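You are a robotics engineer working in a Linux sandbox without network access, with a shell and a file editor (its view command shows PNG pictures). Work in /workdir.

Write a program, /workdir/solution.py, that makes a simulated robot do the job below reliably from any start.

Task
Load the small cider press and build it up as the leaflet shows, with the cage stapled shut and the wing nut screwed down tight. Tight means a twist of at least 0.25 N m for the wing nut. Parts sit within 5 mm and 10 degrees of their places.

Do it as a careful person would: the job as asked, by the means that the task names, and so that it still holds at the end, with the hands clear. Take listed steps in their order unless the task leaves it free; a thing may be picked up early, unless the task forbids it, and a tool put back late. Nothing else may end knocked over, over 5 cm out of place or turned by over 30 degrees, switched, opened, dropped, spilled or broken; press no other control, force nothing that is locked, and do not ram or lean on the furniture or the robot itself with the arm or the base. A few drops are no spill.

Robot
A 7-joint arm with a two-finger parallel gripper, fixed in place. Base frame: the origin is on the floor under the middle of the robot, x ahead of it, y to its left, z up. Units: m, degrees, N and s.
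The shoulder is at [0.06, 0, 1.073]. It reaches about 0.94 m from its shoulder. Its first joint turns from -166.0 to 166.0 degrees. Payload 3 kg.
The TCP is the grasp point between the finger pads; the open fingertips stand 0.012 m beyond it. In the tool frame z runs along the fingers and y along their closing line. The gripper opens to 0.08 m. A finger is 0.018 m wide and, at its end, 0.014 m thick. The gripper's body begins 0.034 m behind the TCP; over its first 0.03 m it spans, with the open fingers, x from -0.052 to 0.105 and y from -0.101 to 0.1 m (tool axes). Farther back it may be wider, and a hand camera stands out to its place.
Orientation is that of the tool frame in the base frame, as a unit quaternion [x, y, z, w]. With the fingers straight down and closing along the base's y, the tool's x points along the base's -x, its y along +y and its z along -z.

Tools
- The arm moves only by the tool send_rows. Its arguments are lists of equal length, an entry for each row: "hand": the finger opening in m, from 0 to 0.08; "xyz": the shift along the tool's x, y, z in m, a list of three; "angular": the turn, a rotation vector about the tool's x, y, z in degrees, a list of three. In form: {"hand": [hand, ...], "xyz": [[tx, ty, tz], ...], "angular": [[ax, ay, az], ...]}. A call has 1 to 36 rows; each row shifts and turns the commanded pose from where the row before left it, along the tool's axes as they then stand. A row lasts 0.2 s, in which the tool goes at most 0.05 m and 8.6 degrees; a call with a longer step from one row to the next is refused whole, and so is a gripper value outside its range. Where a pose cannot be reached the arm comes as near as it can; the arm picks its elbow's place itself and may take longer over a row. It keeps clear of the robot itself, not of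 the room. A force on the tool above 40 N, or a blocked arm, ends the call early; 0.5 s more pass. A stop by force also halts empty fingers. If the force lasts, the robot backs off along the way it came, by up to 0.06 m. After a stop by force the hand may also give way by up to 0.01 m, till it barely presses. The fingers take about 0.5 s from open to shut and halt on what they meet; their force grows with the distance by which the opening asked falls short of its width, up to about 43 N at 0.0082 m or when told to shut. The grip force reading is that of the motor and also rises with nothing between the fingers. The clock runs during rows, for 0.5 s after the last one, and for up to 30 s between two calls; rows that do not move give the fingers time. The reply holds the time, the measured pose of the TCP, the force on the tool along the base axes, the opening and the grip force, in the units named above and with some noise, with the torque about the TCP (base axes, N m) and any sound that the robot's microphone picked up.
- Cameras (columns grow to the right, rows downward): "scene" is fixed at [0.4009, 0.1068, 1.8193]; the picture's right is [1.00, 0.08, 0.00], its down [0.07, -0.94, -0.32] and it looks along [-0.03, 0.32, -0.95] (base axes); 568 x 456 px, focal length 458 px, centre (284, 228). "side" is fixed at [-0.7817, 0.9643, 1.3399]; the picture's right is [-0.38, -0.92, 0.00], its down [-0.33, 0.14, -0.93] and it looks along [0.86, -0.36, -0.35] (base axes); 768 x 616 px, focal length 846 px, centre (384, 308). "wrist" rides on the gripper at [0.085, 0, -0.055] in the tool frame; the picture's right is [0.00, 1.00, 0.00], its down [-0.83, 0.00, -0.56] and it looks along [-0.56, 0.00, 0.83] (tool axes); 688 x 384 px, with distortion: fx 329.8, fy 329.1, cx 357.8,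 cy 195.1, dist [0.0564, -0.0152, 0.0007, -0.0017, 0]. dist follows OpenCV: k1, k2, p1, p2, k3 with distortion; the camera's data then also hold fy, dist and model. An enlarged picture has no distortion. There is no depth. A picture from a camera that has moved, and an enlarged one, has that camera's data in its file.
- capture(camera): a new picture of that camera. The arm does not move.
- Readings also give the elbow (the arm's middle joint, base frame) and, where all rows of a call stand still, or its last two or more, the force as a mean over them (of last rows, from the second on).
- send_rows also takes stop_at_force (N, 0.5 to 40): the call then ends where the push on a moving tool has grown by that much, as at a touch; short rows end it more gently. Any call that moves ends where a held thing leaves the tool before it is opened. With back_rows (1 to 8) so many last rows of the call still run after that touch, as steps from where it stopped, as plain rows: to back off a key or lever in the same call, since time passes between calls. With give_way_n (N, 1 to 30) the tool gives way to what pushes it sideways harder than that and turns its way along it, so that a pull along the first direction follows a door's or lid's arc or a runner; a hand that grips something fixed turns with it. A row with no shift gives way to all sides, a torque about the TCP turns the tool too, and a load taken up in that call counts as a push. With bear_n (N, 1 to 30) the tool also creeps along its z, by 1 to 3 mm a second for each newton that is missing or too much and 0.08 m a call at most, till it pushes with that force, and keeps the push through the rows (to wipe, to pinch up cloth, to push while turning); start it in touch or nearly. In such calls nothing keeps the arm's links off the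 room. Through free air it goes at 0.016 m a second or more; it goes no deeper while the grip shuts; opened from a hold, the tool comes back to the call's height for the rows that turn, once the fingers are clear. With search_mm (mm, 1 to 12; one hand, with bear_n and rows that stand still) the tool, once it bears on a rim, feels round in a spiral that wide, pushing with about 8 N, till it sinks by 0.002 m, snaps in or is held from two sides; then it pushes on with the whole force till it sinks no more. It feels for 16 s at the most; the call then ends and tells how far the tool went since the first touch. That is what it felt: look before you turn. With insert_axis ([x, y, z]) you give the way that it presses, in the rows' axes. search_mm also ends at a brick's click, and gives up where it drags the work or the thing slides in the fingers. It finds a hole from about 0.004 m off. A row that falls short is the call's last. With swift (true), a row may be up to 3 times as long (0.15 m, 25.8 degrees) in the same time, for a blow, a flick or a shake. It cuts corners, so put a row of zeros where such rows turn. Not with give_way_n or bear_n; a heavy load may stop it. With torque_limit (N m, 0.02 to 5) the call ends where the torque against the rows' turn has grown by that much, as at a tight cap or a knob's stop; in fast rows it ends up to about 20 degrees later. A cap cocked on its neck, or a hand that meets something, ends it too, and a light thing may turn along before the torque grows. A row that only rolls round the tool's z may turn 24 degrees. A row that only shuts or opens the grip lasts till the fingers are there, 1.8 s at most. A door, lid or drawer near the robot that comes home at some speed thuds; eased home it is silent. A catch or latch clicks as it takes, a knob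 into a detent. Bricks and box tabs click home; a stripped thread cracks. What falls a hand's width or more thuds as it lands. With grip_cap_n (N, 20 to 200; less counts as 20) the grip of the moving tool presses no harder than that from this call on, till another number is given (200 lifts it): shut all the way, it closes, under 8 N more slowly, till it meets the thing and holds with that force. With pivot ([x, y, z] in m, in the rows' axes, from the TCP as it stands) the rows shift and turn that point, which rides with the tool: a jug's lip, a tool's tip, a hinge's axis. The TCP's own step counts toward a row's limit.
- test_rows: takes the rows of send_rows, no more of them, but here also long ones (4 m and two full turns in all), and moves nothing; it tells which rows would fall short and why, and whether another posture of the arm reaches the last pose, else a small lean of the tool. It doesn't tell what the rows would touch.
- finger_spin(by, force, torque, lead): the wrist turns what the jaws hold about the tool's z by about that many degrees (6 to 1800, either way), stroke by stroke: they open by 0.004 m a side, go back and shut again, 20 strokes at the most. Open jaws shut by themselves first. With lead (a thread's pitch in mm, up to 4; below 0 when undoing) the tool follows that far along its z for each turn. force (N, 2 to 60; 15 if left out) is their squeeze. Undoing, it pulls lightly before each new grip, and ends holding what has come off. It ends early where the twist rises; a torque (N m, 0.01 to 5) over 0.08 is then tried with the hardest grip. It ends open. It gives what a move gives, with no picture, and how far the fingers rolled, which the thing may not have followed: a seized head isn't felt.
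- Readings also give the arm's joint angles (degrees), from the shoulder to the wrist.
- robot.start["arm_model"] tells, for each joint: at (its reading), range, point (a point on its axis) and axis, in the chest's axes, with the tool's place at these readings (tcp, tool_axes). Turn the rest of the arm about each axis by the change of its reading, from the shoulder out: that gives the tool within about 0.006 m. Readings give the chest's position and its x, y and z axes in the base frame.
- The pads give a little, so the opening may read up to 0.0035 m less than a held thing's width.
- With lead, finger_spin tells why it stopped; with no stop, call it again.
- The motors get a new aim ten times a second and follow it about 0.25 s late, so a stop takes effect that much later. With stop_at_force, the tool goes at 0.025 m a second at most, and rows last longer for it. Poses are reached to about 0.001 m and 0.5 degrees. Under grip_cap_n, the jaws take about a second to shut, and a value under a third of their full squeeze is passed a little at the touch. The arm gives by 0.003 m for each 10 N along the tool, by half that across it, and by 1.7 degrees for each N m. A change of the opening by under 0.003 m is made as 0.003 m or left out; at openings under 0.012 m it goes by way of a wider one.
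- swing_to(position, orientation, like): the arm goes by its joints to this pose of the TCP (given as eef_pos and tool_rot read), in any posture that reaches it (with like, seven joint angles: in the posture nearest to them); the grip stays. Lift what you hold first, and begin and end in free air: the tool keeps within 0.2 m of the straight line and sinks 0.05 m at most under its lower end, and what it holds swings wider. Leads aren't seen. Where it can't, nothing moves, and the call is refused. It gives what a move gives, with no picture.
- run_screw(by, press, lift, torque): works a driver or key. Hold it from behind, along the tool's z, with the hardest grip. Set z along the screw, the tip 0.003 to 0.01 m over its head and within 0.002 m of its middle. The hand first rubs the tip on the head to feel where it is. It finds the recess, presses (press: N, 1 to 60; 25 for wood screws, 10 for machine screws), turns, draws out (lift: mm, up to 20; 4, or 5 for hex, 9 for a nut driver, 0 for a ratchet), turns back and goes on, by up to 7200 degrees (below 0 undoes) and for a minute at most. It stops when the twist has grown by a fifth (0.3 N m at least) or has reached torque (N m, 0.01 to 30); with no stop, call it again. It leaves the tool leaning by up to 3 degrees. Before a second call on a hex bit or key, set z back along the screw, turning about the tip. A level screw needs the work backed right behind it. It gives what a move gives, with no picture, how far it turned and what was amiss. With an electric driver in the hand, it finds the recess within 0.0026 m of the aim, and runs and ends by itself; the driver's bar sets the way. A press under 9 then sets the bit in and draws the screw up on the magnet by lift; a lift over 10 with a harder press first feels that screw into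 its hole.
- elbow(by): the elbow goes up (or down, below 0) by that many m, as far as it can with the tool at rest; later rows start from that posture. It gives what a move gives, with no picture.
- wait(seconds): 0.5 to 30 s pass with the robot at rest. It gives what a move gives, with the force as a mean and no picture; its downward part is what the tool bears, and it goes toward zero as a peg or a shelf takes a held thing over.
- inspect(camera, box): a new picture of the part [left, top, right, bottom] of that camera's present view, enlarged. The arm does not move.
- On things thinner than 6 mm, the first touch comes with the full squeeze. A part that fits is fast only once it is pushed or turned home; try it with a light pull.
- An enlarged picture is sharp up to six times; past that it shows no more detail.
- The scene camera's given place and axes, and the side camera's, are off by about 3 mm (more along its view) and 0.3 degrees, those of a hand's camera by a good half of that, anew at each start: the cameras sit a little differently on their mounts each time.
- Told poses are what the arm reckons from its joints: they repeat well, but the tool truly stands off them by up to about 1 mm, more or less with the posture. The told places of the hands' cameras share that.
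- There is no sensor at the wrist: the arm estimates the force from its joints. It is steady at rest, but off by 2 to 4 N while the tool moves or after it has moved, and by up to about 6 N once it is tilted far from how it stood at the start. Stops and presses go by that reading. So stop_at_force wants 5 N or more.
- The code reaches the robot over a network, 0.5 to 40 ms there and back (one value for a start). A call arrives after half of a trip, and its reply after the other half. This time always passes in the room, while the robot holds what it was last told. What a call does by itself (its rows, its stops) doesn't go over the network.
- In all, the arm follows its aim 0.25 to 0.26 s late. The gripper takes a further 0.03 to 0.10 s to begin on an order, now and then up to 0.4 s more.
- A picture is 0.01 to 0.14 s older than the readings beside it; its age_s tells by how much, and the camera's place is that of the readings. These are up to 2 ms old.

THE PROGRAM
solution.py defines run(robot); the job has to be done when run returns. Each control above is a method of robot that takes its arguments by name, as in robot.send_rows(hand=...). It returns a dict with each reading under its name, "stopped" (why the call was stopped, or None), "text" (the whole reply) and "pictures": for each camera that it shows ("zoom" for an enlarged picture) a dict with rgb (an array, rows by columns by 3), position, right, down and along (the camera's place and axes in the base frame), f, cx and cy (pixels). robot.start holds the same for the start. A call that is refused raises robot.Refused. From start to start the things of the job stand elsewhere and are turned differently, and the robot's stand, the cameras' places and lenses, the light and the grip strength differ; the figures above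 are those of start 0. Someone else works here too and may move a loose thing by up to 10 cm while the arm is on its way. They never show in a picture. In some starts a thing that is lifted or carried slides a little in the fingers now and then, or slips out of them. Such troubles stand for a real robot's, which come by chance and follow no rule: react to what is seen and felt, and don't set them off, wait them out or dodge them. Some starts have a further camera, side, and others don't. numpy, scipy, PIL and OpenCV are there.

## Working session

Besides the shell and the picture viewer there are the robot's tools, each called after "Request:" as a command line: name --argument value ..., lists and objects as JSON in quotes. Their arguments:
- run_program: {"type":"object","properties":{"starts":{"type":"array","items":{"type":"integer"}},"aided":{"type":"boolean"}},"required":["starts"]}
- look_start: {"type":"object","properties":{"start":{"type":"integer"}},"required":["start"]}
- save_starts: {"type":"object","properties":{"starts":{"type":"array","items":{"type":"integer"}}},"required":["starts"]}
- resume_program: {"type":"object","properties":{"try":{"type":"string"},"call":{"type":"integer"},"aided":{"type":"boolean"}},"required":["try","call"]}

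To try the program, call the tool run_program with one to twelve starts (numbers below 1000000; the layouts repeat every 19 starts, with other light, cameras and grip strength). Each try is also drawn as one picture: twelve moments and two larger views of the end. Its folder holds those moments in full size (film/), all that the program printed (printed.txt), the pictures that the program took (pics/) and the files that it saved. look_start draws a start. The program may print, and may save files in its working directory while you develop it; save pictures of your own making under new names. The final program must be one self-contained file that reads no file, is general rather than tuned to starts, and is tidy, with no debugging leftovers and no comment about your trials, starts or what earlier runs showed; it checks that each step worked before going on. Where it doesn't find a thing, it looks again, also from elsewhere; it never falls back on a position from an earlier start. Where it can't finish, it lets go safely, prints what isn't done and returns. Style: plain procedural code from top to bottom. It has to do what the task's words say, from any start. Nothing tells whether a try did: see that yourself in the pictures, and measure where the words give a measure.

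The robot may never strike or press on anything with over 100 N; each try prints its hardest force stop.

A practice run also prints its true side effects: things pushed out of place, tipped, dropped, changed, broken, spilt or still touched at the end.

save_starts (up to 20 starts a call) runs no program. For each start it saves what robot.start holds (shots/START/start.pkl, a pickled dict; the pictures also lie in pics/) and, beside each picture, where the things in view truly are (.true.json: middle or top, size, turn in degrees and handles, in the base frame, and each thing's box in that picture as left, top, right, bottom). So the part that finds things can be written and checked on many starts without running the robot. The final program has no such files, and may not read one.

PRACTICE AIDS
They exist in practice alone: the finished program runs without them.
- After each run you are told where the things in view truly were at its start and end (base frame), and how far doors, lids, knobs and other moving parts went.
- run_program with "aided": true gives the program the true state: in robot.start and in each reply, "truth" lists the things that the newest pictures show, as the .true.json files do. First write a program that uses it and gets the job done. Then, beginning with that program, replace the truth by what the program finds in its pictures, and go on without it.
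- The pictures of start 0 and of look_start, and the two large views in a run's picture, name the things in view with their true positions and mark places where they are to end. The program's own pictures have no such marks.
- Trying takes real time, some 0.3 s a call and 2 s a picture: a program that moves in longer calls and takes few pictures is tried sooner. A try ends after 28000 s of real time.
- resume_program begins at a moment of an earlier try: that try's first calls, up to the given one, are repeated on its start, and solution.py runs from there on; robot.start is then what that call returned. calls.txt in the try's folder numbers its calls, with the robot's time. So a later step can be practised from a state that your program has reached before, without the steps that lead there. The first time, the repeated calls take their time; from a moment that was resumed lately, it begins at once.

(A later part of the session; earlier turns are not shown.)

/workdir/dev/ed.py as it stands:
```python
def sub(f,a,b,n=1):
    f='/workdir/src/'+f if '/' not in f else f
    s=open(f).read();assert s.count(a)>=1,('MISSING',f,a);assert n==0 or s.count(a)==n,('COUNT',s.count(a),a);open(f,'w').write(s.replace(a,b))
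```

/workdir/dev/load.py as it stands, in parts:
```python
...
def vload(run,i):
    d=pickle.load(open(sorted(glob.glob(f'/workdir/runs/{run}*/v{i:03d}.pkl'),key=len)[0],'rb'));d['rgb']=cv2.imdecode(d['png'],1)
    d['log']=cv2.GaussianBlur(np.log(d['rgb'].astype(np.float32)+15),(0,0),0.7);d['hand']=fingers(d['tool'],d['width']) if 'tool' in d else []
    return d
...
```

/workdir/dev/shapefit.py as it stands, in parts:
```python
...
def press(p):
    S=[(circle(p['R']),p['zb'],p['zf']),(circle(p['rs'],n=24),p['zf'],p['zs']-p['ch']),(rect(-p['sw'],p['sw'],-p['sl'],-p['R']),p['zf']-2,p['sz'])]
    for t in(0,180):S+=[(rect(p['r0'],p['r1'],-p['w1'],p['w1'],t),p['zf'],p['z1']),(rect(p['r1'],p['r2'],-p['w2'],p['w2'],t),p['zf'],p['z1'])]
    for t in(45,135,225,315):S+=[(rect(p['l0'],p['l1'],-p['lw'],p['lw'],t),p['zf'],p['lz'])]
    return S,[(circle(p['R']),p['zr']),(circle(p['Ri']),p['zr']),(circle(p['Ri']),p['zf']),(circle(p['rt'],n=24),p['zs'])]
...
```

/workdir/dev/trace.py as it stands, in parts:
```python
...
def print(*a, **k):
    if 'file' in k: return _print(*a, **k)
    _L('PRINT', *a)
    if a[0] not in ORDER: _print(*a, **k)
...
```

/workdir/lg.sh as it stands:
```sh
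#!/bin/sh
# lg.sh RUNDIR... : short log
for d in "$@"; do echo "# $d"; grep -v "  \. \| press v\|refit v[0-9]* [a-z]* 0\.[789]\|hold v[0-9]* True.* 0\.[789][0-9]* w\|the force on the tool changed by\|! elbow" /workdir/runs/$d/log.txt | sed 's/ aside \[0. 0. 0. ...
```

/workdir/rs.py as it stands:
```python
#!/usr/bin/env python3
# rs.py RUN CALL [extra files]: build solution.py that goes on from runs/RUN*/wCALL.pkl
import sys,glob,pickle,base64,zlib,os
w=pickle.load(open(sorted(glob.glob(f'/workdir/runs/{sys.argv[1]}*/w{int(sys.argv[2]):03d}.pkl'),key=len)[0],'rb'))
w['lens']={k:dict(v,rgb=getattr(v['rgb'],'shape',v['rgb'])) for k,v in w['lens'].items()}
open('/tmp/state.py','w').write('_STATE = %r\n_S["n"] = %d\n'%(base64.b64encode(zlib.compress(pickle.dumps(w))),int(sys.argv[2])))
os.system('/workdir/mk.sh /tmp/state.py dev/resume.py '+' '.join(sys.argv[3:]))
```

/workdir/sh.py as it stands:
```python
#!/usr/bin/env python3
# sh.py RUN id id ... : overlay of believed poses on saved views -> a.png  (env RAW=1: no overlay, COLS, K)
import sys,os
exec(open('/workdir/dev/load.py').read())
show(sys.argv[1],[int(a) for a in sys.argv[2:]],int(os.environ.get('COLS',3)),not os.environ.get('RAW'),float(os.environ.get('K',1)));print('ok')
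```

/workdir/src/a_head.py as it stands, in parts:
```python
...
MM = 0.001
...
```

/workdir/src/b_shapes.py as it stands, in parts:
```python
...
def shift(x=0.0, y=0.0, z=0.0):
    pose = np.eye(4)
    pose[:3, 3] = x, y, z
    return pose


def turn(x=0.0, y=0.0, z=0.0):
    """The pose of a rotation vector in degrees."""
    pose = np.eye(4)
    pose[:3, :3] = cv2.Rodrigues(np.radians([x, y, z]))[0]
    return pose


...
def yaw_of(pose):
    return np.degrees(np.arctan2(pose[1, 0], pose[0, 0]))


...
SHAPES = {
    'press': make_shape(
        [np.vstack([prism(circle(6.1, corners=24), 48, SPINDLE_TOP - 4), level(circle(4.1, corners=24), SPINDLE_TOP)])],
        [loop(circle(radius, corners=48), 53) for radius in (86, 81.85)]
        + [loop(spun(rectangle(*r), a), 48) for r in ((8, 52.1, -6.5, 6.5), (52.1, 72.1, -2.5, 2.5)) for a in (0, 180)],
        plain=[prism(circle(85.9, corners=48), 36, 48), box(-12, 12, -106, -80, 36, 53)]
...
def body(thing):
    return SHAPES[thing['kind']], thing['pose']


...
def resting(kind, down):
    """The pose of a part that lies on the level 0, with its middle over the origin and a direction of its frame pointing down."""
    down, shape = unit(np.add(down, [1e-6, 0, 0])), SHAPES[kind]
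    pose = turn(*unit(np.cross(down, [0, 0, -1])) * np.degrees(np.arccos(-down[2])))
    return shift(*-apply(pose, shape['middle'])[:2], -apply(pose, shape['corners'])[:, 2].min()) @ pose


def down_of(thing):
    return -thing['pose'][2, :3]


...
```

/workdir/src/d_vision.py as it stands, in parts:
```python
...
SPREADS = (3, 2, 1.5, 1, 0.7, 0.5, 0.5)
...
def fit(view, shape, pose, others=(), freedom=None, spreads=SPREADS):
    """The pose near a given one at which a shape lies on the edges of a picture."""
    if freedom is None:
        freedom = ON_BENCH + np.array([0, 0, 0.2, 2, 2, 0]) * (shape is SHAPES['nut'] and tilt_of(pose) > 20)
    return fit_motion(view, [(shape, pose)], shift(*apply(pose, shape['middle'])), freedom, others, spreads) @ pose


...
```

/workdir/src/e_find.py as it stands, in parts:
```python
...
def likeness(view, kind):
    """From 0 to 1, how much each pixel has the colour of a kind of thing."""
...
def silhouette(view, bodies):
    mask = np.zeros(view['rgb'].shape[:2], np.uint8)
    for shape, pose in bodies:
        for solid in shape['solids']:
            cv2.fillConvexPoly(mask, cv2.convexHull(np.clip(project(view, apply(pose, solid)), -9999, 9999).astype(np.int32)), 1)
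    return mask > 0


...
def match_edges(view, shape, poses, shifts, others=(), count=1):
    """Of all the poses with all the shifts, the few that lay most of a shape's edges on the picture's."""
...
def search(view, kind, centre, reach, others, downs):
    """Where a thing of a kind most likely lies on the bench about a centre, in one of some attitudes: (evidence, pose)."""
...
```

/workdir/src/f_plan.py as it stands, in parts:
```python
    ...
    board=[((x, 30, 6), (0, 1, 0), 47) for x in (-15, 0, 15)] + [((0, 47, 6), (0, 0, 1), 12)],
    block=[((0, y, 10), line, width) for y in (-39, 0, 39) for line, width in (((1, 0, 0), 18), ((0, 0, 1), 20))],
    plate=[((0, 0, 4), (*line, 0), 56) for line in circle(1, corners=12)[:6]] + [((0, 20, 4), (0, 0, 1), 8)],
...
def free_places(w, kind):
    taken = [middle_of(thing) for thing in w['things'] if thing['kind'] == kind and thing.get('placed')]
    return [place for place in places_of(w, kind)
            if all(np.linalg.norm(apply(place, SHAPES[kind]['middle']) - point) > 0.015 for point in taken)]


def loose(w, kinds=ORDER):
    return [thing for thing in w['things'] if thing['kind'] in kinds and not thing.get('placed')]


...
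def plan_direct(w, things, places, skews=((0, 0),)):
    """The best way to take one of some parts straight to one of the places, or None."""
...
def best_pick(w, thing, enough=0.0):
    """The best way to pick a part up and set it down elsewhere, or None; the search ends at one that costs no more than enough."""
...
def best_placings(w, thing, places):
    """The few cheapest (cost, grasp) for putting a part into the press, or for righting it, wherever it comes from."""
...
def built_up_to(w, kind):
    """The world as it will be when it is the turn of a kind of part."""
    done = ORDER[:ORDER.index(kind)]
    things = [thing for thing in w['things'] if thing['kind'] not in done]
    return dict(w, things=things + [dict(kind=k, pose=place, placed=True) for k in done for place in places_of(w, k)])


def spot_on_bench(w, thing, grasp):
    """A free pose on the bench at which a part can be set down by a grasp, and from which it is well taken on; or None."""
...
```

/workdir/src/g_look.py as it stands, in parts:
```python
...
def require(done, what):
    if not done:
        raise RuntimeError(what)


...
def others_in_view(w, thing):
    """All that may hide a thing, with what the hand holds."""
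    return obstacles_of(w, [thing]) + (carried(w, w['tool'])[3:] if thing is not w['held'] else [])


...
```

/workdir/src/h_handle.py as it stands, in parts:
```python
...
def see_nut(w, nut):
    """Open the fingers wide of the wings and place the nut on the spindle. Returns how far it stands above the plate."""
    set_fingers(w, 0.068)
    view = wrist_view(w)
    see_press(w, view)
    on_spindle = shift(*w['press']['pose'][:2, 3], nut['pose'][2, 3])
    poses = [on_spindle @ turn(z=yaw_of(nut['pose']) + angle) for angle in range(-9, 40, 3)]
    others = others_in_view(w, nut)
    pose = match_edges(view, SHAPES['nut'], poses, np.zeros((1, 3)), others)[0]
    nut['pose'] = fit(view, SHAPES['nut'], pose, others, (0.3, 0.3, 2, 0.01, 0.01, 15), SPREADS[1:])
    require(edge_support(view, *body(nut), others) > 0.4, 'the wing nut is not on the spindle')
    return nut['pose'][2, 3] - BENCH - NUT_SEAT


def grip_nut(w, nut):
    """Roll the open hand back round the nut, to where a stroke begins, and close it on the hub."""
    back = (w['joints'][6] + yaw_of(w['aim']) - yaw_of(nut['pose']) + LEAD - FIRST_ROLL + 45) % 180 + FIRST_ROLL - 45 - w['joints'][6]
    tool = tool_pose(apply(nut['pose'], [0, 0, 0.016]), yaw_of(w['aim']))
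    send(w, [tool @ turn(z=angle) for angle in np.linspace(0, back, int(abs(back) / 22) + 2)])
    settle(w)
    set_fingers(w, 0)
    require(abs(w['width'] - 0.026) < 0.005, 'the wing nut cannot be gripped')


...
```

Request:
resume_program --try "027_start19" --call 260

```text
start 19: the program ran to its end; ended at 542 s after 50 calls; force stops 0; side effects: none; picture: runs/029_start19/film.png
truly, at the start (base frame, m): pulp bundle middle [0.225, 0.496, 0.771], turned 134.0 degrees; cage half middle [0.272, 0.8, 0.786], turned 117.0 degrees; cage staple middle [0.041, 0.727, 0.767], turned -15.0 degrees; half-moon board middle [0.25, 0.625, 0.758], turned -130.0 degrees; press block middle [0.144, 0.688, 0.75], turned 43.0 degrees; pulp bundle middle [0.568, 0.146, 0.771], turned -121.0 degrees; cage half middle [0.497, 0.56, 0.786], turned 47.0 degrees; cage staple middle [0.056, 0.781, 0.767], turned -15.0 degrees; half-moon board middle [0.5, 0.422, 0.758], turned -133.0 degrees; press block middle [0.463, 0.234, 0.75], turned 111.0 degrees; pressure plate middle [0.649, 0.433, 0.75], turned 67.0 degrees; wing nut middle [0.601, 0.273, 0.755], turned -73.0 degrees
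truly, at the end (base frame, m): pulp bundle middle [0.332, 0.544, 0.815], turned 135.0 degrees; cage half middle [0.328, 0.541, 0.83], turned 134.0 degrees; cage staple middle [0.406, 0.511, 0.871], turned -44.0 degrees; half-moon board middle [0.376, 0.588, 0.864], turned -45.0 degrees; press block middle [0.368, 0.552, 0.888], turned -45.0 degrees; pulp bundle middle [0.375, 0.587, 0.815], turned -45.0 degrees; cage half middle [0.378, 0.59, 0.83], turned -46.0 degrees; cage staple middle [0.3, 0.62, 0.871], turned -45.0 degrees; half-moon board middle [0.332, 0.543, 0.864], turned 135.0 degrees; press block middle [0.49, 0.255, 0.749], turned -60.0 degrees; pressure plate middle [0.649, 0.433, 0.75], turned 67.0 degrees; wing nut middle [0.601, 0.273, 0.755], turned -73.0 degrees
Not done: no block can be reached
```

```bash
cd /workdir && W=190 ./lg.sh 029_start19 | grep -v "nut gap"; grep "  \. " runs/029_start19/log.txt | sed -n 1,12p | cut -c1-170
```

```text
# 029_start19
260 == look round ['block'] t None
264 refit v1 block 0 [-0.  0.  0.] [0. 0. 0.]
264 refit v1 block 0 [ 0. -0.  0.] [-0. -0.  0.]
264 found v1 []
266 found v2 [('block', [0.492, 0.25, 0.75], 116, None)]
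266 == pick block [0.492, 0.25, 0.75] at [  0. -30.  20.] lean 9 cost 1.0
278 == pick block [0.143, 0.686, 0.75] at [ 0. 38. 20.] lean 0 cost 0.9
295 block down -0.2
299 block True [ 0.9 -0.4  0. ] 0.7
299 == look round ['block']
302 found v10 [('block', [0.489, 0.254, 0.749], -171, None)]
302 == look round ['block']
305 found v11 [('block', [0.489, 0.255, 0.749], -150, None)]
305 == look round ['block']
308 found v12 [('block', [0.489, 0.256, 0.749], -149, None)]
308 Not done: no block can be reached
310 end 542.2
[261 292s]   . 5 rows err [ 0.1 -0.2 -0.3] 0.1 z 122.9 F [ 2.1 -0.7 -2.9] M [0.06 0.28 0.1 ] w 0.03 q [ 34  17   3 128   1  44  10]
[262 292s]   . 2 rows err [-0.2 -0.3  0.1] 0.1 z 160.1 F [ 0.9  0.6 -1. ] M [-0.13  0.05  0.03] w 0.03 q [ 33  13   3 127   1  49  10]
[263 293s]   . 2 rows err [-0.7 -0.7 -0.1] 0.1 z 218.2 F [ 2.1  1.  -0.7] M [-0.15  0.21  0.17] w 0.03 q [ 33   1   4 133   0  61   0]
[265 299s]   . 12 rows err [ 0.4 -0.4  0.3] 0.3 z 218.6 F [ 0.3  0.1 -1. ] M [-0.13 -0.12  0.23] w 0.03 q [ 32  -1   6 138 -22  44 -74]
[267 306s]   . 13 rows err [ 1.4 -0.3 -0.7] 0.6 z 88.8 F [1.4 1.  0.2] M [-0.19  0.16  0.11] w 0.03 q [ 32  24  -3 124   3  41   2]
[268 307s]   . 1 rows err [ 0.2 -0.1 -0.6] 0.1 z 88.9 F [1.82 0.86 0.15] M [-0.1   0.18  0.13] w 0.033 q [ 32  24  -3 125   3  41   2]
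[270 309s]   . 10 rows err [ 0.5  0.6 -0.5] 0.3 z 47.0 F [ 1.1 -0.3  0.7] M [-0.06  0.1   0.02] w 0.033 q [ 32  29  -2 123   2  37   0]
[272 311s]   . 6 rows err [ 1.   0.3 -0.2] 0.2 z 19.3 F [0.9 0.4 1.4] M [0.01 0.08 0.22] w 0.033 q [ 32  33  -2 122   2  34  -1]
[273 311s]   . 2 rows err [-0.5  0.5 -0.3] 0.2 z 19.2 F [1.2 0.4 0. ] M [0.01 0.16 0.07] w 0.033 q [ 32  33  -2 123   2  33  -1]
[274 312s]   . 2 rows err [-0.2 -0.  -0. ] 0.2 z 19.5 F [ 1.6  0.3 -0.8] M [0.02 0.27 0.14] w 0.033 q [ 32  33  -2 123   2  33  -1]
[275 313s]   . 1 rows err [-0.2 -0.  -0.1] 0.2 z 19.4 F [ 1.58  0.26 -0.73] M [0.02 0.29 0.14] w 0.0192 q [ 32  33  -2 123   2  33  -1]
[276 313s]   . 1 rows err [-0.2 -0.  -0.1] 0.2 z 19.4 F [ 1.49  0.26 -0.85] M [0.07 0.28 0.13] w 0.032 q [ 32  33  -2 123   2  33  -1]
```

```bash
cd /workdir && cat > dev/t21.py <<'E'
exec(open('/workdir/dev/load.py').read())
import time
np.set_printoptions(precision=2,suppress=True,linewidth=200)
def wload(run,n):
    w=pickle.load(open(sorted(glob.glob(f'/workdir/runs/{run}*/w{n:03d}.pkl'),key=len)[0],'rb'));w['grasps']={};return w
if __name__=='__main__':
    w=wload(sys.argv[1],int(sys.argv[2]));kind=sys.argv[3]
    for t in loose(w,[kind]):
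        print(t['pose'],t.get('lost'),'down',down_of(t))
        t0=time.time();p=plan_direct(w,[t],free_places(w,kind));print('direct',p and (p['cost'],p['grasp']['lean']),time.time()-t0)
        t0=time.time();p=best_pick(w,t,1.5);print('pick',p and (p['cost'],p['grasp']['lean'],p['grasp']['down'],p['grasp']['later'],p['grasp']['pose'][:3,3]/MM),time.time()-t0)
        if p:
            t0=time.time();s=spot_on_bench(w,t,p['grasp']);print('spot',s,time.time()-t0)
            later=built_up_to(w,kind)
            rest=resting(kind,p['grasp']['down'])
            print([(round(c,1),g['lean'],g['pose'][:3,3]/MM) for c,g in best_placings(later,dict(kind=kind,pose=rest),free_places(w,kind))])
E
export OMP_NUM_THREADS=1 OPENBLAS_NUM_THREADS=1; python3 dev/t21.py 029 299 block
```

```text
[[-0.   -0.87 -0.49  0.5 ]
 [ 0.   -0.49  0.87  0.24]
 [-1.    0.    0.    0.75]
 [ 0.    0.    0.    1.  ]] True down [ 1. -0. -0.]
direct None 0.8409342765808105
pick (np.float64(3.4596207370486862), 45, (0, 1, 0), 2, array([-5.82,  0.  , 10.  ])) 0.008193492889404297
spot None 8.292172908782959
[]
```

```bash
cd /workdir && python3 - <<'E'
import sys; sys.path.insert(0,'dev')
from ed import sub
sub('src/f_plan.py',"block=[((0, y, 10), line, width) for y in (-39, 0, 39) for line, width in (((1, 0, 0), 18), ((0, 0, 1), 20))],",
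"block=[((0, y, z), line, width) for y in (-39, -27, 27, 39) for z, line, width in ((18, (1, 0, 0), 18), (10, (0, 0, 1), 20))],")
E
export OMP_NUM_THREADS=1 OPENBLAS_NUM_THREADS=1; python3 dev/t21.py 029 299 block
```

```text
[[-0.   -0.87 -0.49  0.5 ]
 [ 0.   -0.49  0.87  0.24]
 [-1.    0.    0.    0.75]
 [ 0.    0.    0.    1.  ]] True down [ 1. -0. -0.]
direct None 1.137486457824707
pick (np.float64(3.627211797190971), -31, (0, 1, 0), 2, array([ -6.34, -39.  ,  10.  ])) 0.09012317657470703
spot [[ 0.65 -0.   -0.76  0.53]
 [ 0.76 -0.    0.65  0.27]
 [-0.   -1.    0.    0.79]
 [ 0.    0.    0.    1.  ]] 1.238285779953003
[(np.float64(1.9), -24, array([  0., -39.,  18.])), (np.float64(1.9), -17, array([  0., -39.,  18.])), (np.float64(2.0), -9, array([  0., -39.,  18.])), (np.float64(2.0), -31, array([  0., -39.,  18.]))]
```

```bash
cd /workdir && sed -i 's/((18, (1, 0, 0), 18), (10, (0, 0, 1), 20))/((19.5, (1, 0, 0), 18), (10, (0, 0, 1), 20))/' src/f_plan.py
export OMP_NUM_THREADS=1 OPENBLAS_NUM_THREADS=1; python3 dev/t21.py 029 299 block && ./rs.py 027_start19 260
```

```text
[[-0.   -0.87 -0.49  0.5 ]
 [ 0.   -0.49  0.87  0.24]
 [-1.    0.    0.    0.75]
 [ 0.    0.    0.    1.  ]] True down [ 1. -0. -0.]
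direct None 1.0769033432006836
pick (np.float64(3.627211797190971), -31, (0, 1, 0), 2, array([ -6.34, -39.  ,  10.  ])) 0.08437514305114746
spot [[ 0.65 -0.   -0.76  0.53]
 [ 0.76 -0.    0.65  0.27]
 [-0.   -1.    0.    0.79]
 [ 0.    0.    0.    1.  ]] 1.2269163131713867
[(np.float64(1.4), -31, array([  0. , -39. ,  19.5])), (np.float64(1.6), -24, array([  0. , -39. ,  19.5])), (np.float64(1.8), -17, array([  0. , -39. ,  19.5])), (np.float64(1.9), -9, array([  0. , -39. ,  19.5]))]
1953 solution.py
```

Request:
resume_program --try "027_start19" --call 260

```text
start 19: the program ran to its end; ended at 695 s after 173 calls; force stops 0; side effects: none; picture: runs/030_start19/film.png
truly, at the start (base frame, m): pulp bundle middle [0.225, 0.496, 0.771], turned 134.0 degrees; cage half middle [0.272, 0.8, 0.786], turned 117.0 degrees; cage staple middle [0.041, 0.727, 0.767], turned -15.0 degrees; half-moon board middle [0.25, 0.625, 0.758], turned -130.0 degrees; press block middle [0.144, 0.688, 0.75], turned 43.0 degrees; pulp bundle middle [0.568, 0.146, 0.771], turned -121.0 degrees; cage half middle [0.497, 0.56, 0.786], turned 47.0 degrees; cage staple middle [0.056, 0.781, 0.767], turned -15.0 degrees; half-moon board middle [0.5, 0.422, 0.758], turned -133.0 degrees; press block middle [0.463, 0.234, 0.75], turned 111.0 degrees; pressure plate middle [0.649, 0.433, 0.75], turned 67.0 degrees; wing nut middle [0.601, 0.273, 0.755], turned -73.0 degrees
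truly, at the end (base frame, m): pulp bundle middle [0.332, 0.544, 0.815], turned 135.0 degrees; cage half middle [0.328, 0.541, 0.83], turned 134.0 degrees; cage staple middle [0.406, 0.511, 0.871], turned -44.0 degrees; half-moon board middle [0.376, 0.588, 0.864], turned -45.0 degrees; press block middle [0.369, 0.553, 0.888], turned -43.0 degrees; pulp bundle middle [0.375, 0.587, 0.815], turned -45.0 degrees; cage half middle [0.378, 0.59, 0.83], turned -46.0 degrees; cage staple middle [0.3, 0.62, 0.871], turned -45.0 degrees; half-moon board middle [0.332, 0.543, 0.864], turned 135.0 degrees; press block middle [0.34, 0.579, 0.888], turned 135.0 degrees; pressure plate middle [0.353, 0.566, 0.908], turned 81.0 degrees; wing nut middle [0.353, 0.566, 0.94], turned 164.0 degrees; leaflet middle [0.597, 0.786, 0.873], turned -53.0 degrees
Not done: the wing nut cannot be gripped
```

```bash
cd /workdir && W=190 ./lg.sh 030_start19 ; tail -22 runs/030_start19/log.txt | cut -c1-170
```

```text
# 030_start19
260 == look round ['block'] t None
264 refit v1 block 0 [-0.  0.  0.] [0. 0. 0.]
264 refit v1 block 0 [ 0. -0.  0.] [-0. -0.  0.]
264 found v1 []
266 found v2 [('block', [0.492, 0.251, 0.749], -152, None)]
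266 == pick block [0.143, 0.686, 0.75] at [ 0. 38. 20.] lean 0 cost 0.9
283 block down -0.5
287 block True [ 0.6 -0.5  0. ] 0.5
287 == pick block [0.492, 0.251, 0.749] at [ -6. -27.  10.] lean -31 cost 3.6
298 == bench [0.53 0.27]
304 hold v11 True [ 0.  -0.1  0.1] [ 0.   0.4 -0.3] 0.68 w 0.0196
308 block down -1.1
312 == pick block [0.524, 0.282, 0.788] at [  0. -39.  20.] lean -9 cost 2.9
331 block down -0.6
335 block True [ 0.7 -1.3  0. ] 0.3
335 == pick plate [0.649, 0.434, 0.751] at [ 0.  0. 22.] lean 0 cost 0.0
353 plate down 0.3
357 plate True [-0. -0.  0.] -0.9
357 == pick nut [0.602, 0.273, 0.755] at [ 0.  0. 16.] lean 0 cost 0.2
377 nut down -0.2
380 == screw
385 nut gap 9.6 165
392 nut gap 9.2 59
398 nut gap 8.5 -121
403 nut gap 7.6 58
409 nut gap 6.6 -106
415 nut gap 6.0 104
420 nut gap 5.7 98
427 nut gap 5.6 91
430 Not done: the wing nut cannot be gripped
433 end 694.7
[416 233s]   . 3 rows err [-0.2 -0.1 -0.4] 0.2 z 200.6 F [ 1.3  1.  -0.3] M [0.   0.15 0.11] w 0.0682 q [ 53  24  10 106  -6  50  -8]
[417 234s]   . 1 rows err [-0.1 -0.2 -0.4] 0.3 z 200.6 F [ 1.26  0.54 -0.41] M [0.03 0.12 0.1 ] w 0.0256 q [ 53  24  10 106  -6  50  -8]
[418 236s]   . 3 rows err [-0.1 -0.1 -0.4] 0.3 z 200.4 F [ 0.9 -0.1 -0.1] M [0.04 0.08 0.14] w 0.0256 q [ 61  24   2 106  -1  50  35]
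[419 237s]   . 1 rows err [-0.1 -0.1 -0.4] 0.3 z 200.4 F [ 1.1  -0.18 -0.14] M [0.06 0.09 0.09] w 0.0682 q [ 61  24   2 106  -1  50  35]
[420 237s] press v33 ['[-0.1  0.   0. ] [ 0. -0. -0.]']
[420 237s] nut gap 5.7 98
[421 238s]   . 3 rows err [-0.8 -0.1 -0.2] 0.2 z 200.5 F [ 0.7 -0.6  0.1] M [0.1  0.09 0.13] w 0.0682 q [ 55  24   8 106  -5  50  -2]
[422 239s]   . 2 rows err [ 0.5 -0.4 -0.2] 0.5 z 200.5 F [ 0.  -0.8  0.1] M [0.05 0.09 0.17] w 0.0682 q [ 55  24   8 106  -5  50  -2]
[423 239s]   . 2 rows err [ 0.1 -0.3 -0.1] 0.4 z 200.6 F [ 0.5 -0.6  0.4] M [0.05 0.05 0.14] w 0.0682 q [ 55  24   9 106  -4  50  -3]
[424 240s]   . 1 rows err [-0.  -0.2 -0.1] 0.4 z 200.6 F [ 0.25 -0.48  0.47] M [0.04 0.06 0.11] w 0.0252 q [ 55  24   9 106  -4  50  -2]
[425 242s]   . 3 rows err [-0.2 -0.  -0.1] 0.3 z 200.4 F [0.3 0.9 0.4] M [-0.04  0.16  0.15] w 0.0252 q [ 60  23   2 106  -1  50  40]
[426 242s]   . 1 rows err [ 0.1 -0.1  0. ] 0.3 z 200.5 F [0.87 0.56 0.34] M [-0.06  0.18  0.2 ] w 0.0676 q [ 60  23   2 106  -1  50  40]
[427 243s] press v34 ['[-0.2  0.  -0. ] [ 0. -0. -0.]']
[427 243s] nut gap 5.6 91
[428 245s]   . 11 rows err [-0.1  0.5 -0.8] 0.6 z 199.8 F [ 2.6 -0.4 -0.3] M [0.09 0.15 0.23] w 0.0676 q [  31   28   36  106  -20   53 -166]
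[429 245s]   . 2 rows err [-0.1  0.2  0.4] 0.1 z 201.0 F [ 2.2  0.  -0.8] M [-0.02  0.2   0.21] w 0.0676 q [  31   28   36  106  -20   53 -166]
[430 247s]   . 1 rows err [ 0.2 -0.3 -0. ] 0.2 z 200.6 F [ 2.35  1.12 -0.38] M [-0.19  0.12  0.22] w 0.0582 q [  30   28   36  106  -20   52 -166]
[430 247s] PRINT Not done: the wing nut cannot be gripped
[431 247s]   . 1 rows err [ 0.2 -0.3  0.1] 0.2 z 200.7 F [ 2.21  0.42 -0.49] M [0.05 0.12 0.23] w 0.0622 q [  30   28   36  106  -20   52 -166]
[432 248s]   . 5 rows err [0.4 0.1 0.4] 0.3 z 226.0 F [ 1.5 -0.5 -1.2] M [0.11 0.12 0.12] w 0.0622 q [  30   26   37  105  -18   55 -167]
[433 249s]   . 4 rows err [ 0.4 -1.   0.4] 0.2 z 300.4 F [ 1.8 -0.8 -1. ] M [0.03 0.18 0.21] w 0.0622 q [  28   21   39  101  -14   64 -169]
[433 249s] end 694.7
```

```bash
cd /workdir && sed -n '/== screw/,$p' runs/030_start19/log.txt | grep -v " press v" | head -42 | sed 's/err.* z / z /; s/F \[.*M/M/' | cut -c1-120; echo; sed -n '/== screw/,$p' runs/028_start29/log.txt | grep -v " press v" | head -32 | sed 's/err.* z / z /; s/F \[.*M/M/' | cut -c1-120; python3 sh.py 030 29 30 31 32 33 34
```

```text
[380 185s] == screw t 622.1
[381 187s]   . 17 rows  z 255.7 M [-0.02  0.24  0.19] w 0.0296 q [ 48  20  16 104  -7  57 -41]
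[382 188s]   . 1 rows  z 255.5 M [-0.03  0.2   0.13] w 0.0676 q [ 48  20  16 104  -7  57 -41]
[383 189s]   . 7 rows  z 205.8 M [-0.07  0.    0.16] w 0.0676 q [ 50  24  14 106  -8  51 -40]
[384 189s]   . 1 rows  z 206.0 M [-0.06  0.01  0.18] w 0.0676 q [ 50  24  14 106  -8  51 -40]
[385 190s] nut gap 9.6 165
[386 191s]   . 3 rows  z 205.2 M [0.11 0.24 0.03] w 0.0676 q [ 46  24  19 106 -10  51 -67]
[387 192s]   . 2 rows  z 205.1 M [0.01 0.2  0.19] w 0.0676 q [ 45  24  19 106  -9  51 -66]
[388 192s]   . 2 rows  z 204.4 M [0.09 0.2  0.12] w 0.0676 q [ 46  24  19 106 -10  51 -66]
[389 193s]   . 1 rows  z 204.4 M [0.07 0.18 0.11] w 0.0256 q [ 46  24  19 106 -10  51 -66]
[390 196s]   . 7 rows  z 203.9 M [ 0.09 -0.03  0.12] w 0.0256 q [ 59  23   4 106  -2  51  34]
[391 197s]   . 1 rows  z 202.8 M [0.24 0.11 0.16] w 0.0676 q [ 59  23   4 106  -2  50  34]
[392 198s] nut gap 9.2 59
[393 199s]   . 10 rows  z 203.9 M [-0.1   0.16  0.05] w 0.0676 q [  36   26   30  106  -16   52 -137]
[394 200s]   . 2 rows  z 203.8 M [-0.06  0.07  0.04] w 0.0676 q [  36   26   30  106  -16   52 -136]
[395 201s]   . 1 rows  z 203.8 M [-0.06  0.09  0.1 ] w 0.0256 q [  36   26   30  106  -16   52 -136]
[396 205s]   . 12 rows  z 203.2 M [-0.08  0.24  0.16] w 0.0256 q [ 60  23   2 106  -1  50  34]
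[397 206s]   . 1 rows  z 203.2 M [-0.06  0.28  0.15] w 0.0676 q [ 60  23   2 106  -1  50  35]
[398 206s] nut gap 8.5 -121
[399 208s]   . 10 rows  z 203.3 M [0.13 0.08 0.14] w 0.0676 q [  35   26   30  106  -17   52 -136]
[400 209s]   . 1 rows  z 203.3 M [0.15 0.05 0.17] w 0.0256 q [  35   26   30  106  -17   52 -135]
[401 213s]   . 12 rows  z 202.2 M [-0.14  0.17  0.12] w 0.0256 q [ 60  23   2 106  -1  50  35]
[402 214s]   . 1 rows  z 202.2 M [-0.14  0.11  0.14] w 0.068 q [ 60  23   3 106  -1  50  35]
[403 214s] nut gap 7.6 58
[404 216s]   . 10 rows  z 201.9 M [0.03 0.07 0.06] w 0.068 q [  35   26   30  106  -17   52 -135]
[405 217s]   . 2 rows  z 202.7 M [-0.06  0.09  0.05] w 0.068 q [  35   27   30  106  -16   52 -135]
[406 218s]   . 1 rows  z 202.3 M [-0.02  0.01  0.09] w 0.0256 q [  35   27   30  106  -17   52 -135]
[407 222s]   . 11 rows  z 201.7 M [-0.04  0.15  0.12] w 0.0256 q [ 58  24   5 106  -2  50  21]
[408 223s]   . 1 rows  z 201.7 M [-0.01  0.19  0.17] w 0.0676 q [ 58  24   5 106  -2  50  21]
[409 224s] nut gap 6.6 -106
[410 225s]   . 10 rows  z 201.1 M [0.03 0.08 0.15] w 0.0676 q [  33   28   33  105  -18   53 -150]
[411 226s]   . 2 rows  z 201.4 M [0.07 0.06 0.14] w 0.0676 q [  33   27   33  106  -18   52 -149]
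[412 227s]   . 1 rows  z 201.4 M [0.08 0.08 0.13] w 0.0256 q [  33   27   33  106  -18   52 -149]
[413 231s]   . 12 rows  z 200.3 M [0.01 0.23 0.05] w 0.0256 q [ 58  24   5 106  -3  50  21]
[414 232s]   . 1 rows  z 200.4 M [0.02 0.24 0.06] w 0.0682 q [ 58  24   5 106  -3  50  21]
[415 233s] nut gap 6.0 104
[416 233s]   . 3 rows  z 200.6 M [0.   0.15 0.11] w 0.0682 q [ 53  24  10 106  -6  50  -8]
[417 234s]   . 1 rows  z 200.6 M [0.03 0.12 0.1 ] w 0.0256 q [ 53  24  10 106  -6  50  -8]
[418 236s]   . 3 rows  z 200.4 M [0.04 0.08 0.14] w 0.0256 q [ 61  24   2 106  -1  50  35]
[419 237s]   . 1 rows  z 200.4 M [0.06 0.09 0.09] w 0.0682 q [ 61  24   2 106  -1  50  35]
[420 237s] nut gap 5.7 98
[421 238s]   . 3 rows  z 200.5 M [0.1  0.09 0.13] w 0.0682 q [ 55  24   8 106  -5  50  -2]

[420 528s] == screw t 623.6
[421 528s]   . 2 rows  z 254.7 M [0.02 0.04 0.01] w 0.0296 q [ 32  24  14  99  -7  59 -41]
[423 529s]   . elbow [ 32  24  14  99  -7  59 -41] [ 43  23   2  99   0  58 -45] [0.  0.4 0.1] [-0.  -0.2 -0. ]
[424 530s]   . 1 rows  z 255.0 M [-0.09 -0.02 -0.1 ] w 0.0676 q [ 43  23   2  99  -1  58 -45]
[425 531s]   . 7 rows  z 205.1 M [ 0.02 -0.04  0.03] w 0.0676 q [ 43  26   2 101  -1  53 -44]
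[426 531s]   . 1 rows  z 205.4 M [ 0.03 -0.04  0.03] w 0.0676 q [ 43  26   2 101  -1  53 -44]
[427 532s] nut gap 9.8 76
[428 532s]   . 3 rows  z 205.2 M [-0.17 -0.06  0.08] w 0.0676 q [ 50  27  -7 101   4  53  -3]
[429 533s]   . 2 rows  z 204.6 M [-0.04 -0.07  0.11] w 0.0676 q [ 50  26  -7 101   3  52  -4]
[430 533s]   . 2 rows  z 204.7 M [-0.08 -0.11  0.09] w 0.0676 q [ 50  27  -7 101   4  53  -4]
[431 534s]   . 1 rows  z 204.8 M [-0.1  -0.12  0.06] w 0.0256 q [ 50  27  -7 101   4  53  -4]
[432 535s]   . 3 rows  z 204.6 M [-0.27 -0.02  0.01] w 0.0256 q [ 56  27 -13 101   8  53  39]
[433 536s]   . 1 rows  z 203.5 M [-0.29  0.08 -0.03] w 0.0683 q [ 56  27 -13 101   8  53  39]
[434 536s] nut gap 10.0 29
[435 538s]   . 10 rows  z 204.9 M [ 0.02 -0.15  0.  ] w 0.0683 q [  32   27   14  101   -8   53 -130]
[436 538s]   . 2 rows  z 204.6 M [-0.03 -0.14  0.06] w 0.0683 q [  31   27   14  101   -8   53 -130]
[437 539s]   . 1 rows  z 204.7 M [-0.02 -0.17  0.06] w 0.0256 q [  32   27   14  101   -8   53 -130]
[438 542s]   . 11 rows  z 204.2 M [-0.25 -0.08  0.08] w 0.0256 q [ 54  27 -11 101   6  52  27]
[439 543s]   . 1 rows  z 204.1 M [-0.15 -0.18  0.08] w 0.0675 q [ 54  27 -11 101   6  53  26]
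[440 544s] nut gap 9.0 -136
[441 545s]   . 10 rows  z 204.5 M [-0.08 -0.21  0.03] w 0.0675 q [  28   28   19  101  -11   53 -144]
[442 545s]   . 2 rows  z 203.0 M [-0.08 -0.05  0.1 ] w 0.0675 q [  28   28   19  101  -10   53 -144]
[443 546s]   . 2 rows  z 204.1 M [-0.09 -0.11  0.04] w 0.0675 q [  28   28   18  101  -11   53 -143]
[444 546s]   . 1 rows  z 204.1 M [-0.12 -0.13  0.03] w 0.0256 q [  28   28   18  101  -11   53 -143]
[445 550s]   . 12 rows  z 203.5 M [-0.04 -0.07  0.05] w 0.0256 q [ 54  27 -11 101   7  53  26]
[446 551s]   . 1 rows  z 203.4 M [ 0.01 -0.16  0.03] w 0.0679 q [ 54  27 -11 101   7  53  26]
[447 551s] nut gap 8.2 44
[448 553s]   . 10 rows  z 203.2 M [-0.1  -0.12 -0.06] w 0.0679 q [  28   28   18  101  -11   52 -143]
[449 553s]   . 2 rows  z 203.1 M [-0.11 -0.09 -0.05] w 0.0679 q [  28   28   18  101  -10   53 -143]
[450 554s]   . 2 rows  z 203.0 M [-0.11 -0.15 -0.08] w 0.0679 q [  28   28   18  101  -11   53 -142]
[451 554s]   . 1 rows  z 203.0 M [-0.16 -0.12 -0.06] w 0.0256 q [  28   28   18  101  -11   53 -143]
[452 558s]   . 12 rows  z 202.3 M [-0.03  0.01 -0.13] w 0.0256 q [ 53  27 -10 101   6  53  27]
ok
```

View /workdir/a.png

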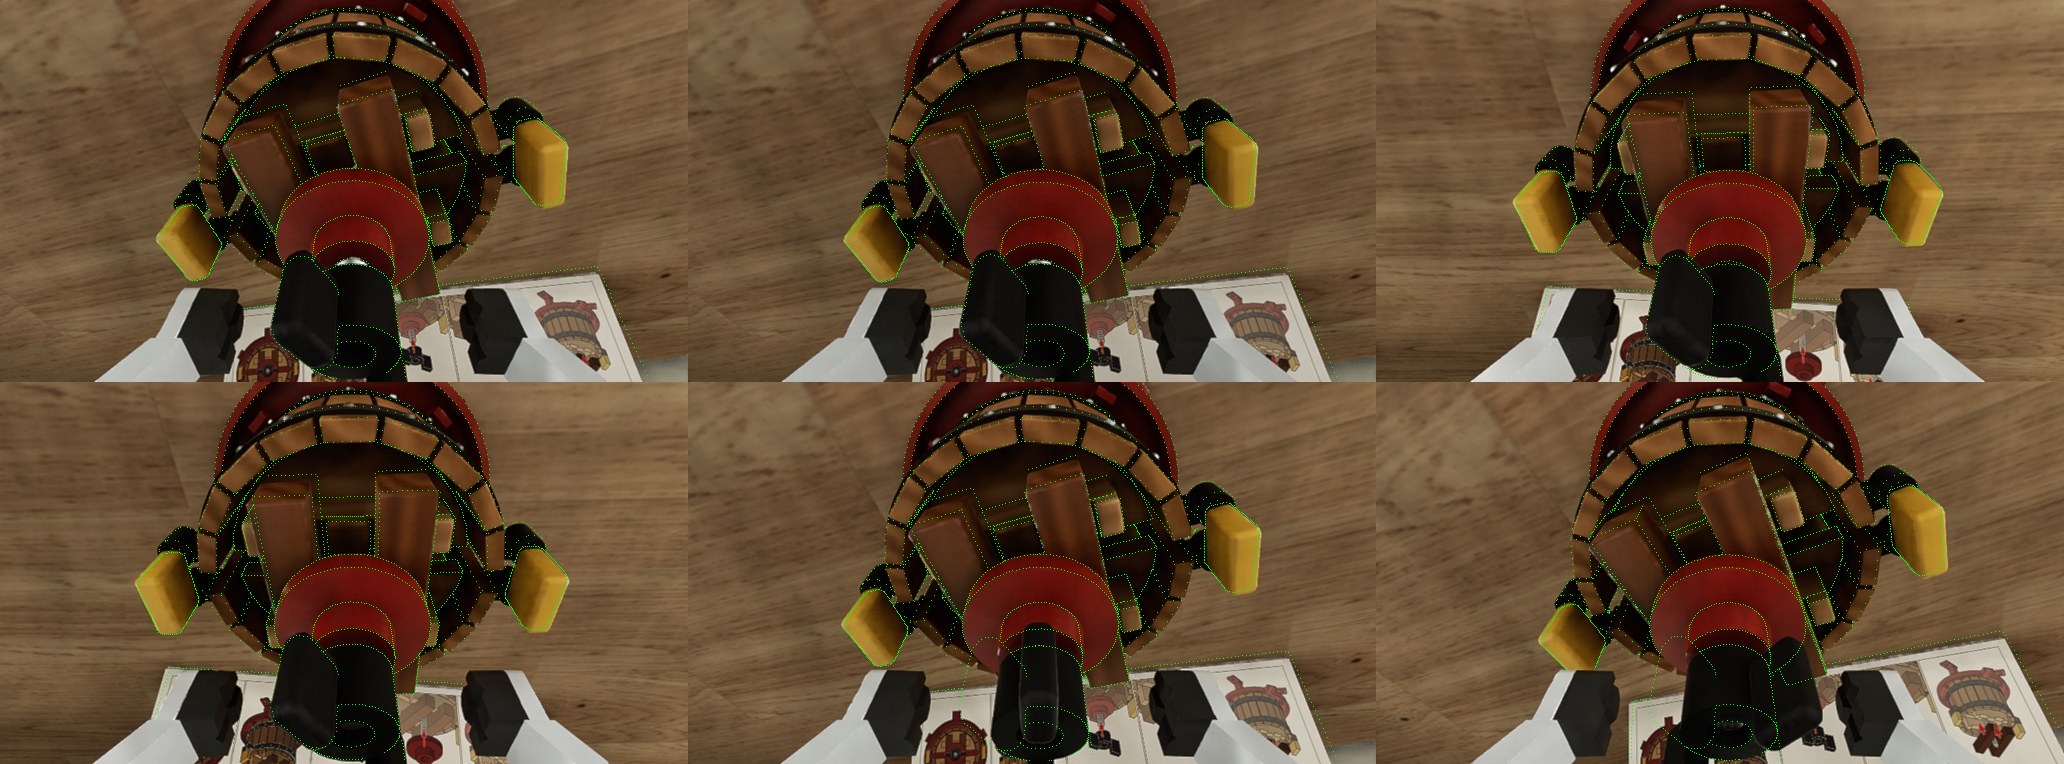

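```bash
cd /workdir && cat > dev/t22.py <<'E'
exec(open('/workdir/dev/load.py').read())
import re,os
np.set_printoptions(precision=2,suppress=True,linewidth=200)
def nutviews(run):
    L=open(f'/workdir/runs/{run}/log.txt').read().split('\n');out=[]
    for a,b in zip(L,L[1:]):
        if 'nut gap' in b and ' press v' in a: out.append((int(re.search(r'press v(\d+)',a)[1]),float(b.split()[-2]),float(b.split()[-1])))
    return out
if __name__=='__main__':
  for run in sorted(os.listdir('/workdir/runs')):
    if run<'022' or not os.path.exists(f'/workdir/runs/{run}/log.txt'): continue
    res=[]
    for i,gap,yaw in nutviews(run):
        v=vload(run,i);nut=[t for t in v['things'] if t['kind']=='nut'][0];press=v['things'][0]
        others=[body(t) for t in v['things'] if t is not nut]
        on=shift(*press['pose'][:2,3],nut['pose'][2,3]);y0=yaw_of(nut['pose'])
        A=np.arange(-90,90,3);dark=likeness(v,'nut');free=~silhouette(v,v['hand'])
        M=[((dark-0.3)*(silhouette(v,[(SHAPES['nut'],on@turn(z=y0+a))])&free)).sum() for a in A]
        res.append(f'{(yaw-y0+90)%180-90:.0f}/{A[np.argmax(M)]}')
    if res: print(run,' '.join(res))
E
export OMP_NUM_THREADS=1 OPENBLAS_NUM_THREADS=1; python3 dev/t22.py
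```

```text
022_start1 6/3 -4/-3 -1/0 -0/0 -0/0 0/3 0/0 -0/0 -0/3 -0/0 0/3 0/0 11/12
023_start11 1/0 -1/0 1/0 -1/0 -0/0 0/0 -0/-3 -0/0 -0/0 -1/0 0/0 0/0 -0/0 10/9
023_start5 -2/-3 -0/0 0/0 0/0 -0/0 0/0 -1/0 -0/0 0/0 -1/0 -0/0 -0/0 0/0 11/9
027_start19 1/0 -2/0 -0/0 -0/0 -0/0 0/0 -0/0 0/0 0/0 0/0 0/0 1/0 0/0 12/12
027_start21 1/0 -1/0 0/0 -0/0 -0/0 0/0 0/0 -0/0 0/0 0/0 0/0 0/0 -0/0 10/9
027_start25 1/0 -0/0 -1/0 -0/0 0/0 -0/0 1/0 -0/0 0/3 0/0 -0/0 0/0 -0/0 11/9
027_start26 12/0 -11/-12 -0/0 -0/0 0/0 0/0 0/3 -0/0 0/0 0/0 0/0 -0/0 1/0 11/9
027_start28 2/3 -1/0 -0/0 0/0 0/0 1/0 0/0 -1/0 -0/0 0/0 -0/0 -0/0 -0/0 10/9
028_start29 1/3 -2/0 0/0 -0/0 0/0 -0/0 0/0 -0/0 -0/0 1/0 -0/0 1/3 -0/0 10/9
030_start19 0/-3 -1/0 -0/0 -0/0 1/0 30/0 39/-30 38/-69
```

```bash
cd /workdir && python3 - <<'E'
import sys; sys.path.insert(0,'dev')
from ed import sub
sub('src/h_handle.py','''    on_spindle = shift(*w['press']['pose'][:2, 3], nut['pose'][2, 3])
    poses = [on_spindle @ turn(z=yaw_of(nut['pose']) + angle) for angle in range(-9, 40, 3)]
    others = others_in_view(w, nut)
    pose = match_edges(view, SHAPES['nut'], poses, np.zeros((1, 3)), others)[0]
    nut['pose'] = fit(view, SHAPES['nut'], pose, others, (0.3, 0.3, 2, 0.01, 0.01, 15), SPREADS[1:])
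''','''    shape, others = SHAPES['nut'], others_in_view(w, nut)
    black = (likeness(view, 'nut') - 0.3) * ~silhouette(view, view['hand'])
    poses = [shift(*w['press']['pose'][:2, 3], nut['pose'][2, 3]) @ turn(z=yaw_of(nut['pose']) + angle) for angle in range(-90, 90, 3)]
    pose = max(poses, key=lambda pose: black[silhouette(view, [(shape, pose)])].sum())
    nut['pose'] = fit(view, shape, pose, others, (0.3, 0.3, 2, 0.01, 0.01, 2), SPREADS[1:])
''')
sub('src/h_handle.py','''    """Roll the open hand back round the nut, to where a stroke begins, and close it on the hub."""''','''    """Roll the open hand back round the nut, to where a stroke begins, and close it. Returns whether it holds the hub."""''')
sub('src/h_handle.py','''    require(abs(w['width'] - 0.026) < 0.005, 'the wing nut cannot be gripped')
''','''    return abs(w['width'] - 0.026) < 0.005
''')
sub('src/h_handle.py','''        grip_nut(w, nut)
''','''        if not grip_nut(w, nut):
            continue
''')
E
./rs.py 023_start8 368
```

```text
1954 solution.py
```

Request:
resume_program --try "023_start8" --call 368

```text
start 8: the program ran to its end; ended at 728 s after 111 calls; force stops 0; side effects: none; picture: runs/031_start8/film.png
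truly, at the start (base frame, m): pulp bundle middle [0.629, 0.229, 0.771], turned -38.0 degrees; cage half middle [0.852, 0.171, 0.786], turned 34.0 degrees; cage staple middle [0.74, 0.297, 0.767], turned -65.0 degrees; half-moon board middle [0.856, -0.005, 0.758], turned 39.0 degrees; press block middle [0.778, 0.439, 0.75], turned -146.0 degrees; pulp bundle middle [0.547, 0.037, 0.771], turned 107.0 degrees; cage half middle [0.713, -0.401, 0.786], turned -84.0 degrees; cage staple middle [0.791, 0.321, 0.767], turned -65.0 degrees; half-moon board middle [0.919, -0.215, 0.758], turned -171.0 degrees; press block middle [0.671, -0.149, 0.75], turned -84.0 degrees; pressure plate middle [0.565, -0.218, 0.75], turned 153.0 degrees; wing nut middle [0.562, -0.423, 0.755], turned 52.0 degrees
truly, at the end (base frame, m): pulp bundle middle [0.732, 0.0, 0.815], turned -90.0 degrees; cage half middle [0.665, 0.001, 0.83], turned 91.0 degrees; cage staple middle [0.699, 0.077, 0.871], turned -93.0 degrees; half-moon board middle [0.67, 0.002, 0.864], turned 90.0 degrees; press block middle [0.698, -0.019, 0.89], turned -93.0 degrees; pulp bundle middle [0.671, 0.0, 0.815], turned 90.0 degrees; cage half middle [0.736, 0.0, 0.83], turned -89.0 degrees; cage staple middle [0.702, -0.075, 0.871], turned -92.0 degrees; half-moon board middle [0.733, 0.0, 0.864], turned -91.0 degrees; press block middle [0.699, 0.02, 0.888], turned -89.0 degrees; pressure plate middle [0.7, 0.0, 0.911], turned 149.0 degrees; wing nut middle [0.7, 0.0, 0.944], turned 151.0 degrees; leaflet middle [1.058, 0.059, 0.873], turned -91.0 degrees; staple block middle [0.766, 0.309, 0.753], turned -65.0 degrees
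Not done: a nut is not in its place
```

```bash
cd /workdir && W=190 ./lg.sh 031_start8 | head -50; tail -8 runs/031_start8/log.txt | cut -c1-170
```

```text
# 031_start8
368 == look round ['nut'] t None
371 found v1 [('nut', [0.701, 0.0, 0.944], -103, np.False_)]
371 == pick nut [0.701, 0.0, 0.944] at [ 0.  0. 16.] lean 0 cost 0.0
374 refit v2 nut 0.63 [ 0.3 -1.1 -0. ] [ 0.   0.  -4.5]
376 refit v3 nut 0.67 [-0.1  0.3 -0. ] [ 0.   0.  -6.6]
378 == pick nut [0.7, 0.0, 0.944] at [ 0.  0. 16.] lean 0 cost 0.0
381 refit v4 nut 0.68 [-0.1 -0.2 -0. ] [-0.  -0.   1.5]
383 refit v5 nut 0.67 [ 0.3  0.  -0. ] [-0.  -0.   5.3]
386 == pick nut [0.699, -0.0, 0.944] at [ 0.  0. 16.] lean 9 cost 0.2
389 refit v6 nut 0.6 [-0.2  0.2 -0. ] [-0.  -0.   2.2]
391 refit v7 nut 0.67 [ 0. -0. -0.] [-0.  -0.   1.5]
394 == pick nut [0.7, 0.0, 0.944] at [ 0.  0. 16.] lean 0 cost 0.3
399 refit v8 nut 0.69 [-1.6  0.7 -0. ] [ 0.   0.  -2.4]
401 refit v9 nut 0.62 [-0.2 -0.3 -0. ] [ 0.   0.  -4.6]
403 == pick nut [0.7, 0.002, 0.944] at [ 0.  0. 16.] lean 9 cost 0.4
406 refit v10 nut 0.64 [0.4 0.  0. ] [-0.  -0.   3.1]
408 refit v11 nut 0.67 [0.2 0.2 0. ] [-0.  -0.   2.7]
411 == pick nut [0.701, 0.001, 0.944] at [ 0.  0. 16.] lean 0 cost 0.4
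414 refit v12 nut 0.68 [-0.5 -0.  -0. ] [ 0.   0.  -0.8]
416 refit v13 nut 0.64 [ 0.2 -0.1 -0. ] [ 0.   0.  -8.7]
418 == pick nut [0.7, 0.001, 0.944] at [ 0.  0. 16.] lean 17 cost 0.3
421 refit v14 nut 0.62 [ 1.  -0.4  0. ] [ 0.  -0.  -0.2]
423 refit v15 nut 0.65 [-0.1  0.2  0. ] [-0.  -0.   4.2]
426 == pick nut [0.7, 0.001, 0.944] at [ 0.  0. 16.] lean 17 cost 0.3
429 refit v16 nut 0.62 [-0.5  0.7  0. ] [-0.  -0.   4.4]
433 == pick nut [0.7, 0.001, 0.944] at [ 0.  0. 16.] lean 0 cost 0.3
436 refit v18 nut 0.66 [-0.8  0.3 -0. ] [ 0.   0.  -7.5]
437 == pick nut [0.701, 0.001, 0.944] at [ 0.  0. 16.] lean 0 cost 0.5
440 refit v19 nut 0.64 [-0.1 -0.1  0. ] [ 0.   0.  -5.6]
442 refit v20 nut 0.65 [ 0.1 -0.4 -0. ] [-0.   0.  -0.4]
445 == pick nut [0.7, 0.001, 0.944] at [ 0.  0. 16.] lean 17 cost 0.4
448 refit v21 nut 0.63 [0.3 0.3 0. ] [ 0.   0.  -3.2]
450 refit v22 nut 0.66 [0.4 0.  0. ] [ 0.   0.  -0.9]
453 == pick nut [0.7, 0.001, 0.944] at [ 0.  0. 16.] lean -9 cost 0.3
456 refit v23 nut 0.66 [ 0.9 -0.3  0. ] [-0.  -0.   1.6]
458 refit v24 nut 0.64 [-0.4 -0.2 -0. ] [-0.  -0.   3.2]
461 == pick nut [0.7, 0.0, 0.944] at [ 0.  0. 16.] lean 24 cost 0.4
464 refit v25 nut 0.62 [-0.3  0.1 -0. ] [-0.  -0.  -0.1]
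466 refit v26 nut 0.58 [-0.3  0.1 -0. ] [-0.  -0.   1.3]
469 == pick nut [0.7, 0.001, 0.944] at [ 0.  0. 16.] lean 24 cost 0.4
472 refit v27 nut 0.66 [0.1 0.5 0. ] [ 0.   0.  -0.7]
474 refit v28 nut 0.65 [0.1 0.  0. ] [-0.  -0.   0.8]
477 Not done: a nut is not in its place
479 end 727.6
[475 554s]   ! send_rows {'stop_at_force': 12} ['stopped in row 3: the force on the tool changed by as much as was asked']
[475 554s]   . 6 rows err [ 0.6 -0.9 27.3] 0.4 z 232.3 F [-2.   0.9  1.6] M [-0.38 -0.21  0.15] w 0.0394 q [  1  19  -6 111  34  47  86]
[476 556s]   . 5 rows err [-0.2 -0.2 -0.6] 0.0 z 256.7 F [-0.5  0.4  0.3] M [-0.38 -0.08 -0.07] w 0.0394 q [  2  17  -6 110  33  50  88]
[477 556s]   . 1 rows err [ 0.1  0.2 -0.6] 0.1 z 274.4 F [0.6 0.3 1.1] M [-0.45 -0.14  0.04] w 0.0394 q [  2  16  -7 109  32  51  89]
[477 556s] PRINT Not done: a nut is not in its place
[478 558s]   . 5 rows err [-0.4  0.2 -0.1] 0.2 z 299.9 F [-0.6 -0.8 -0.5] M [-0.12 -0.2   0.03] w 0.0394 q [  2  14  -7 108  30  54  91]
[479 558s]   . 1 rows err [-0.4  0.2 -0.1] 0.1 z 299.9 F [-0.61 -0.89 -0.59] M [-0.11 -0.21  0.02] w 0.0394 q [  2  14  -7 108  31  54  91]
[479 558s] end 727.6
```

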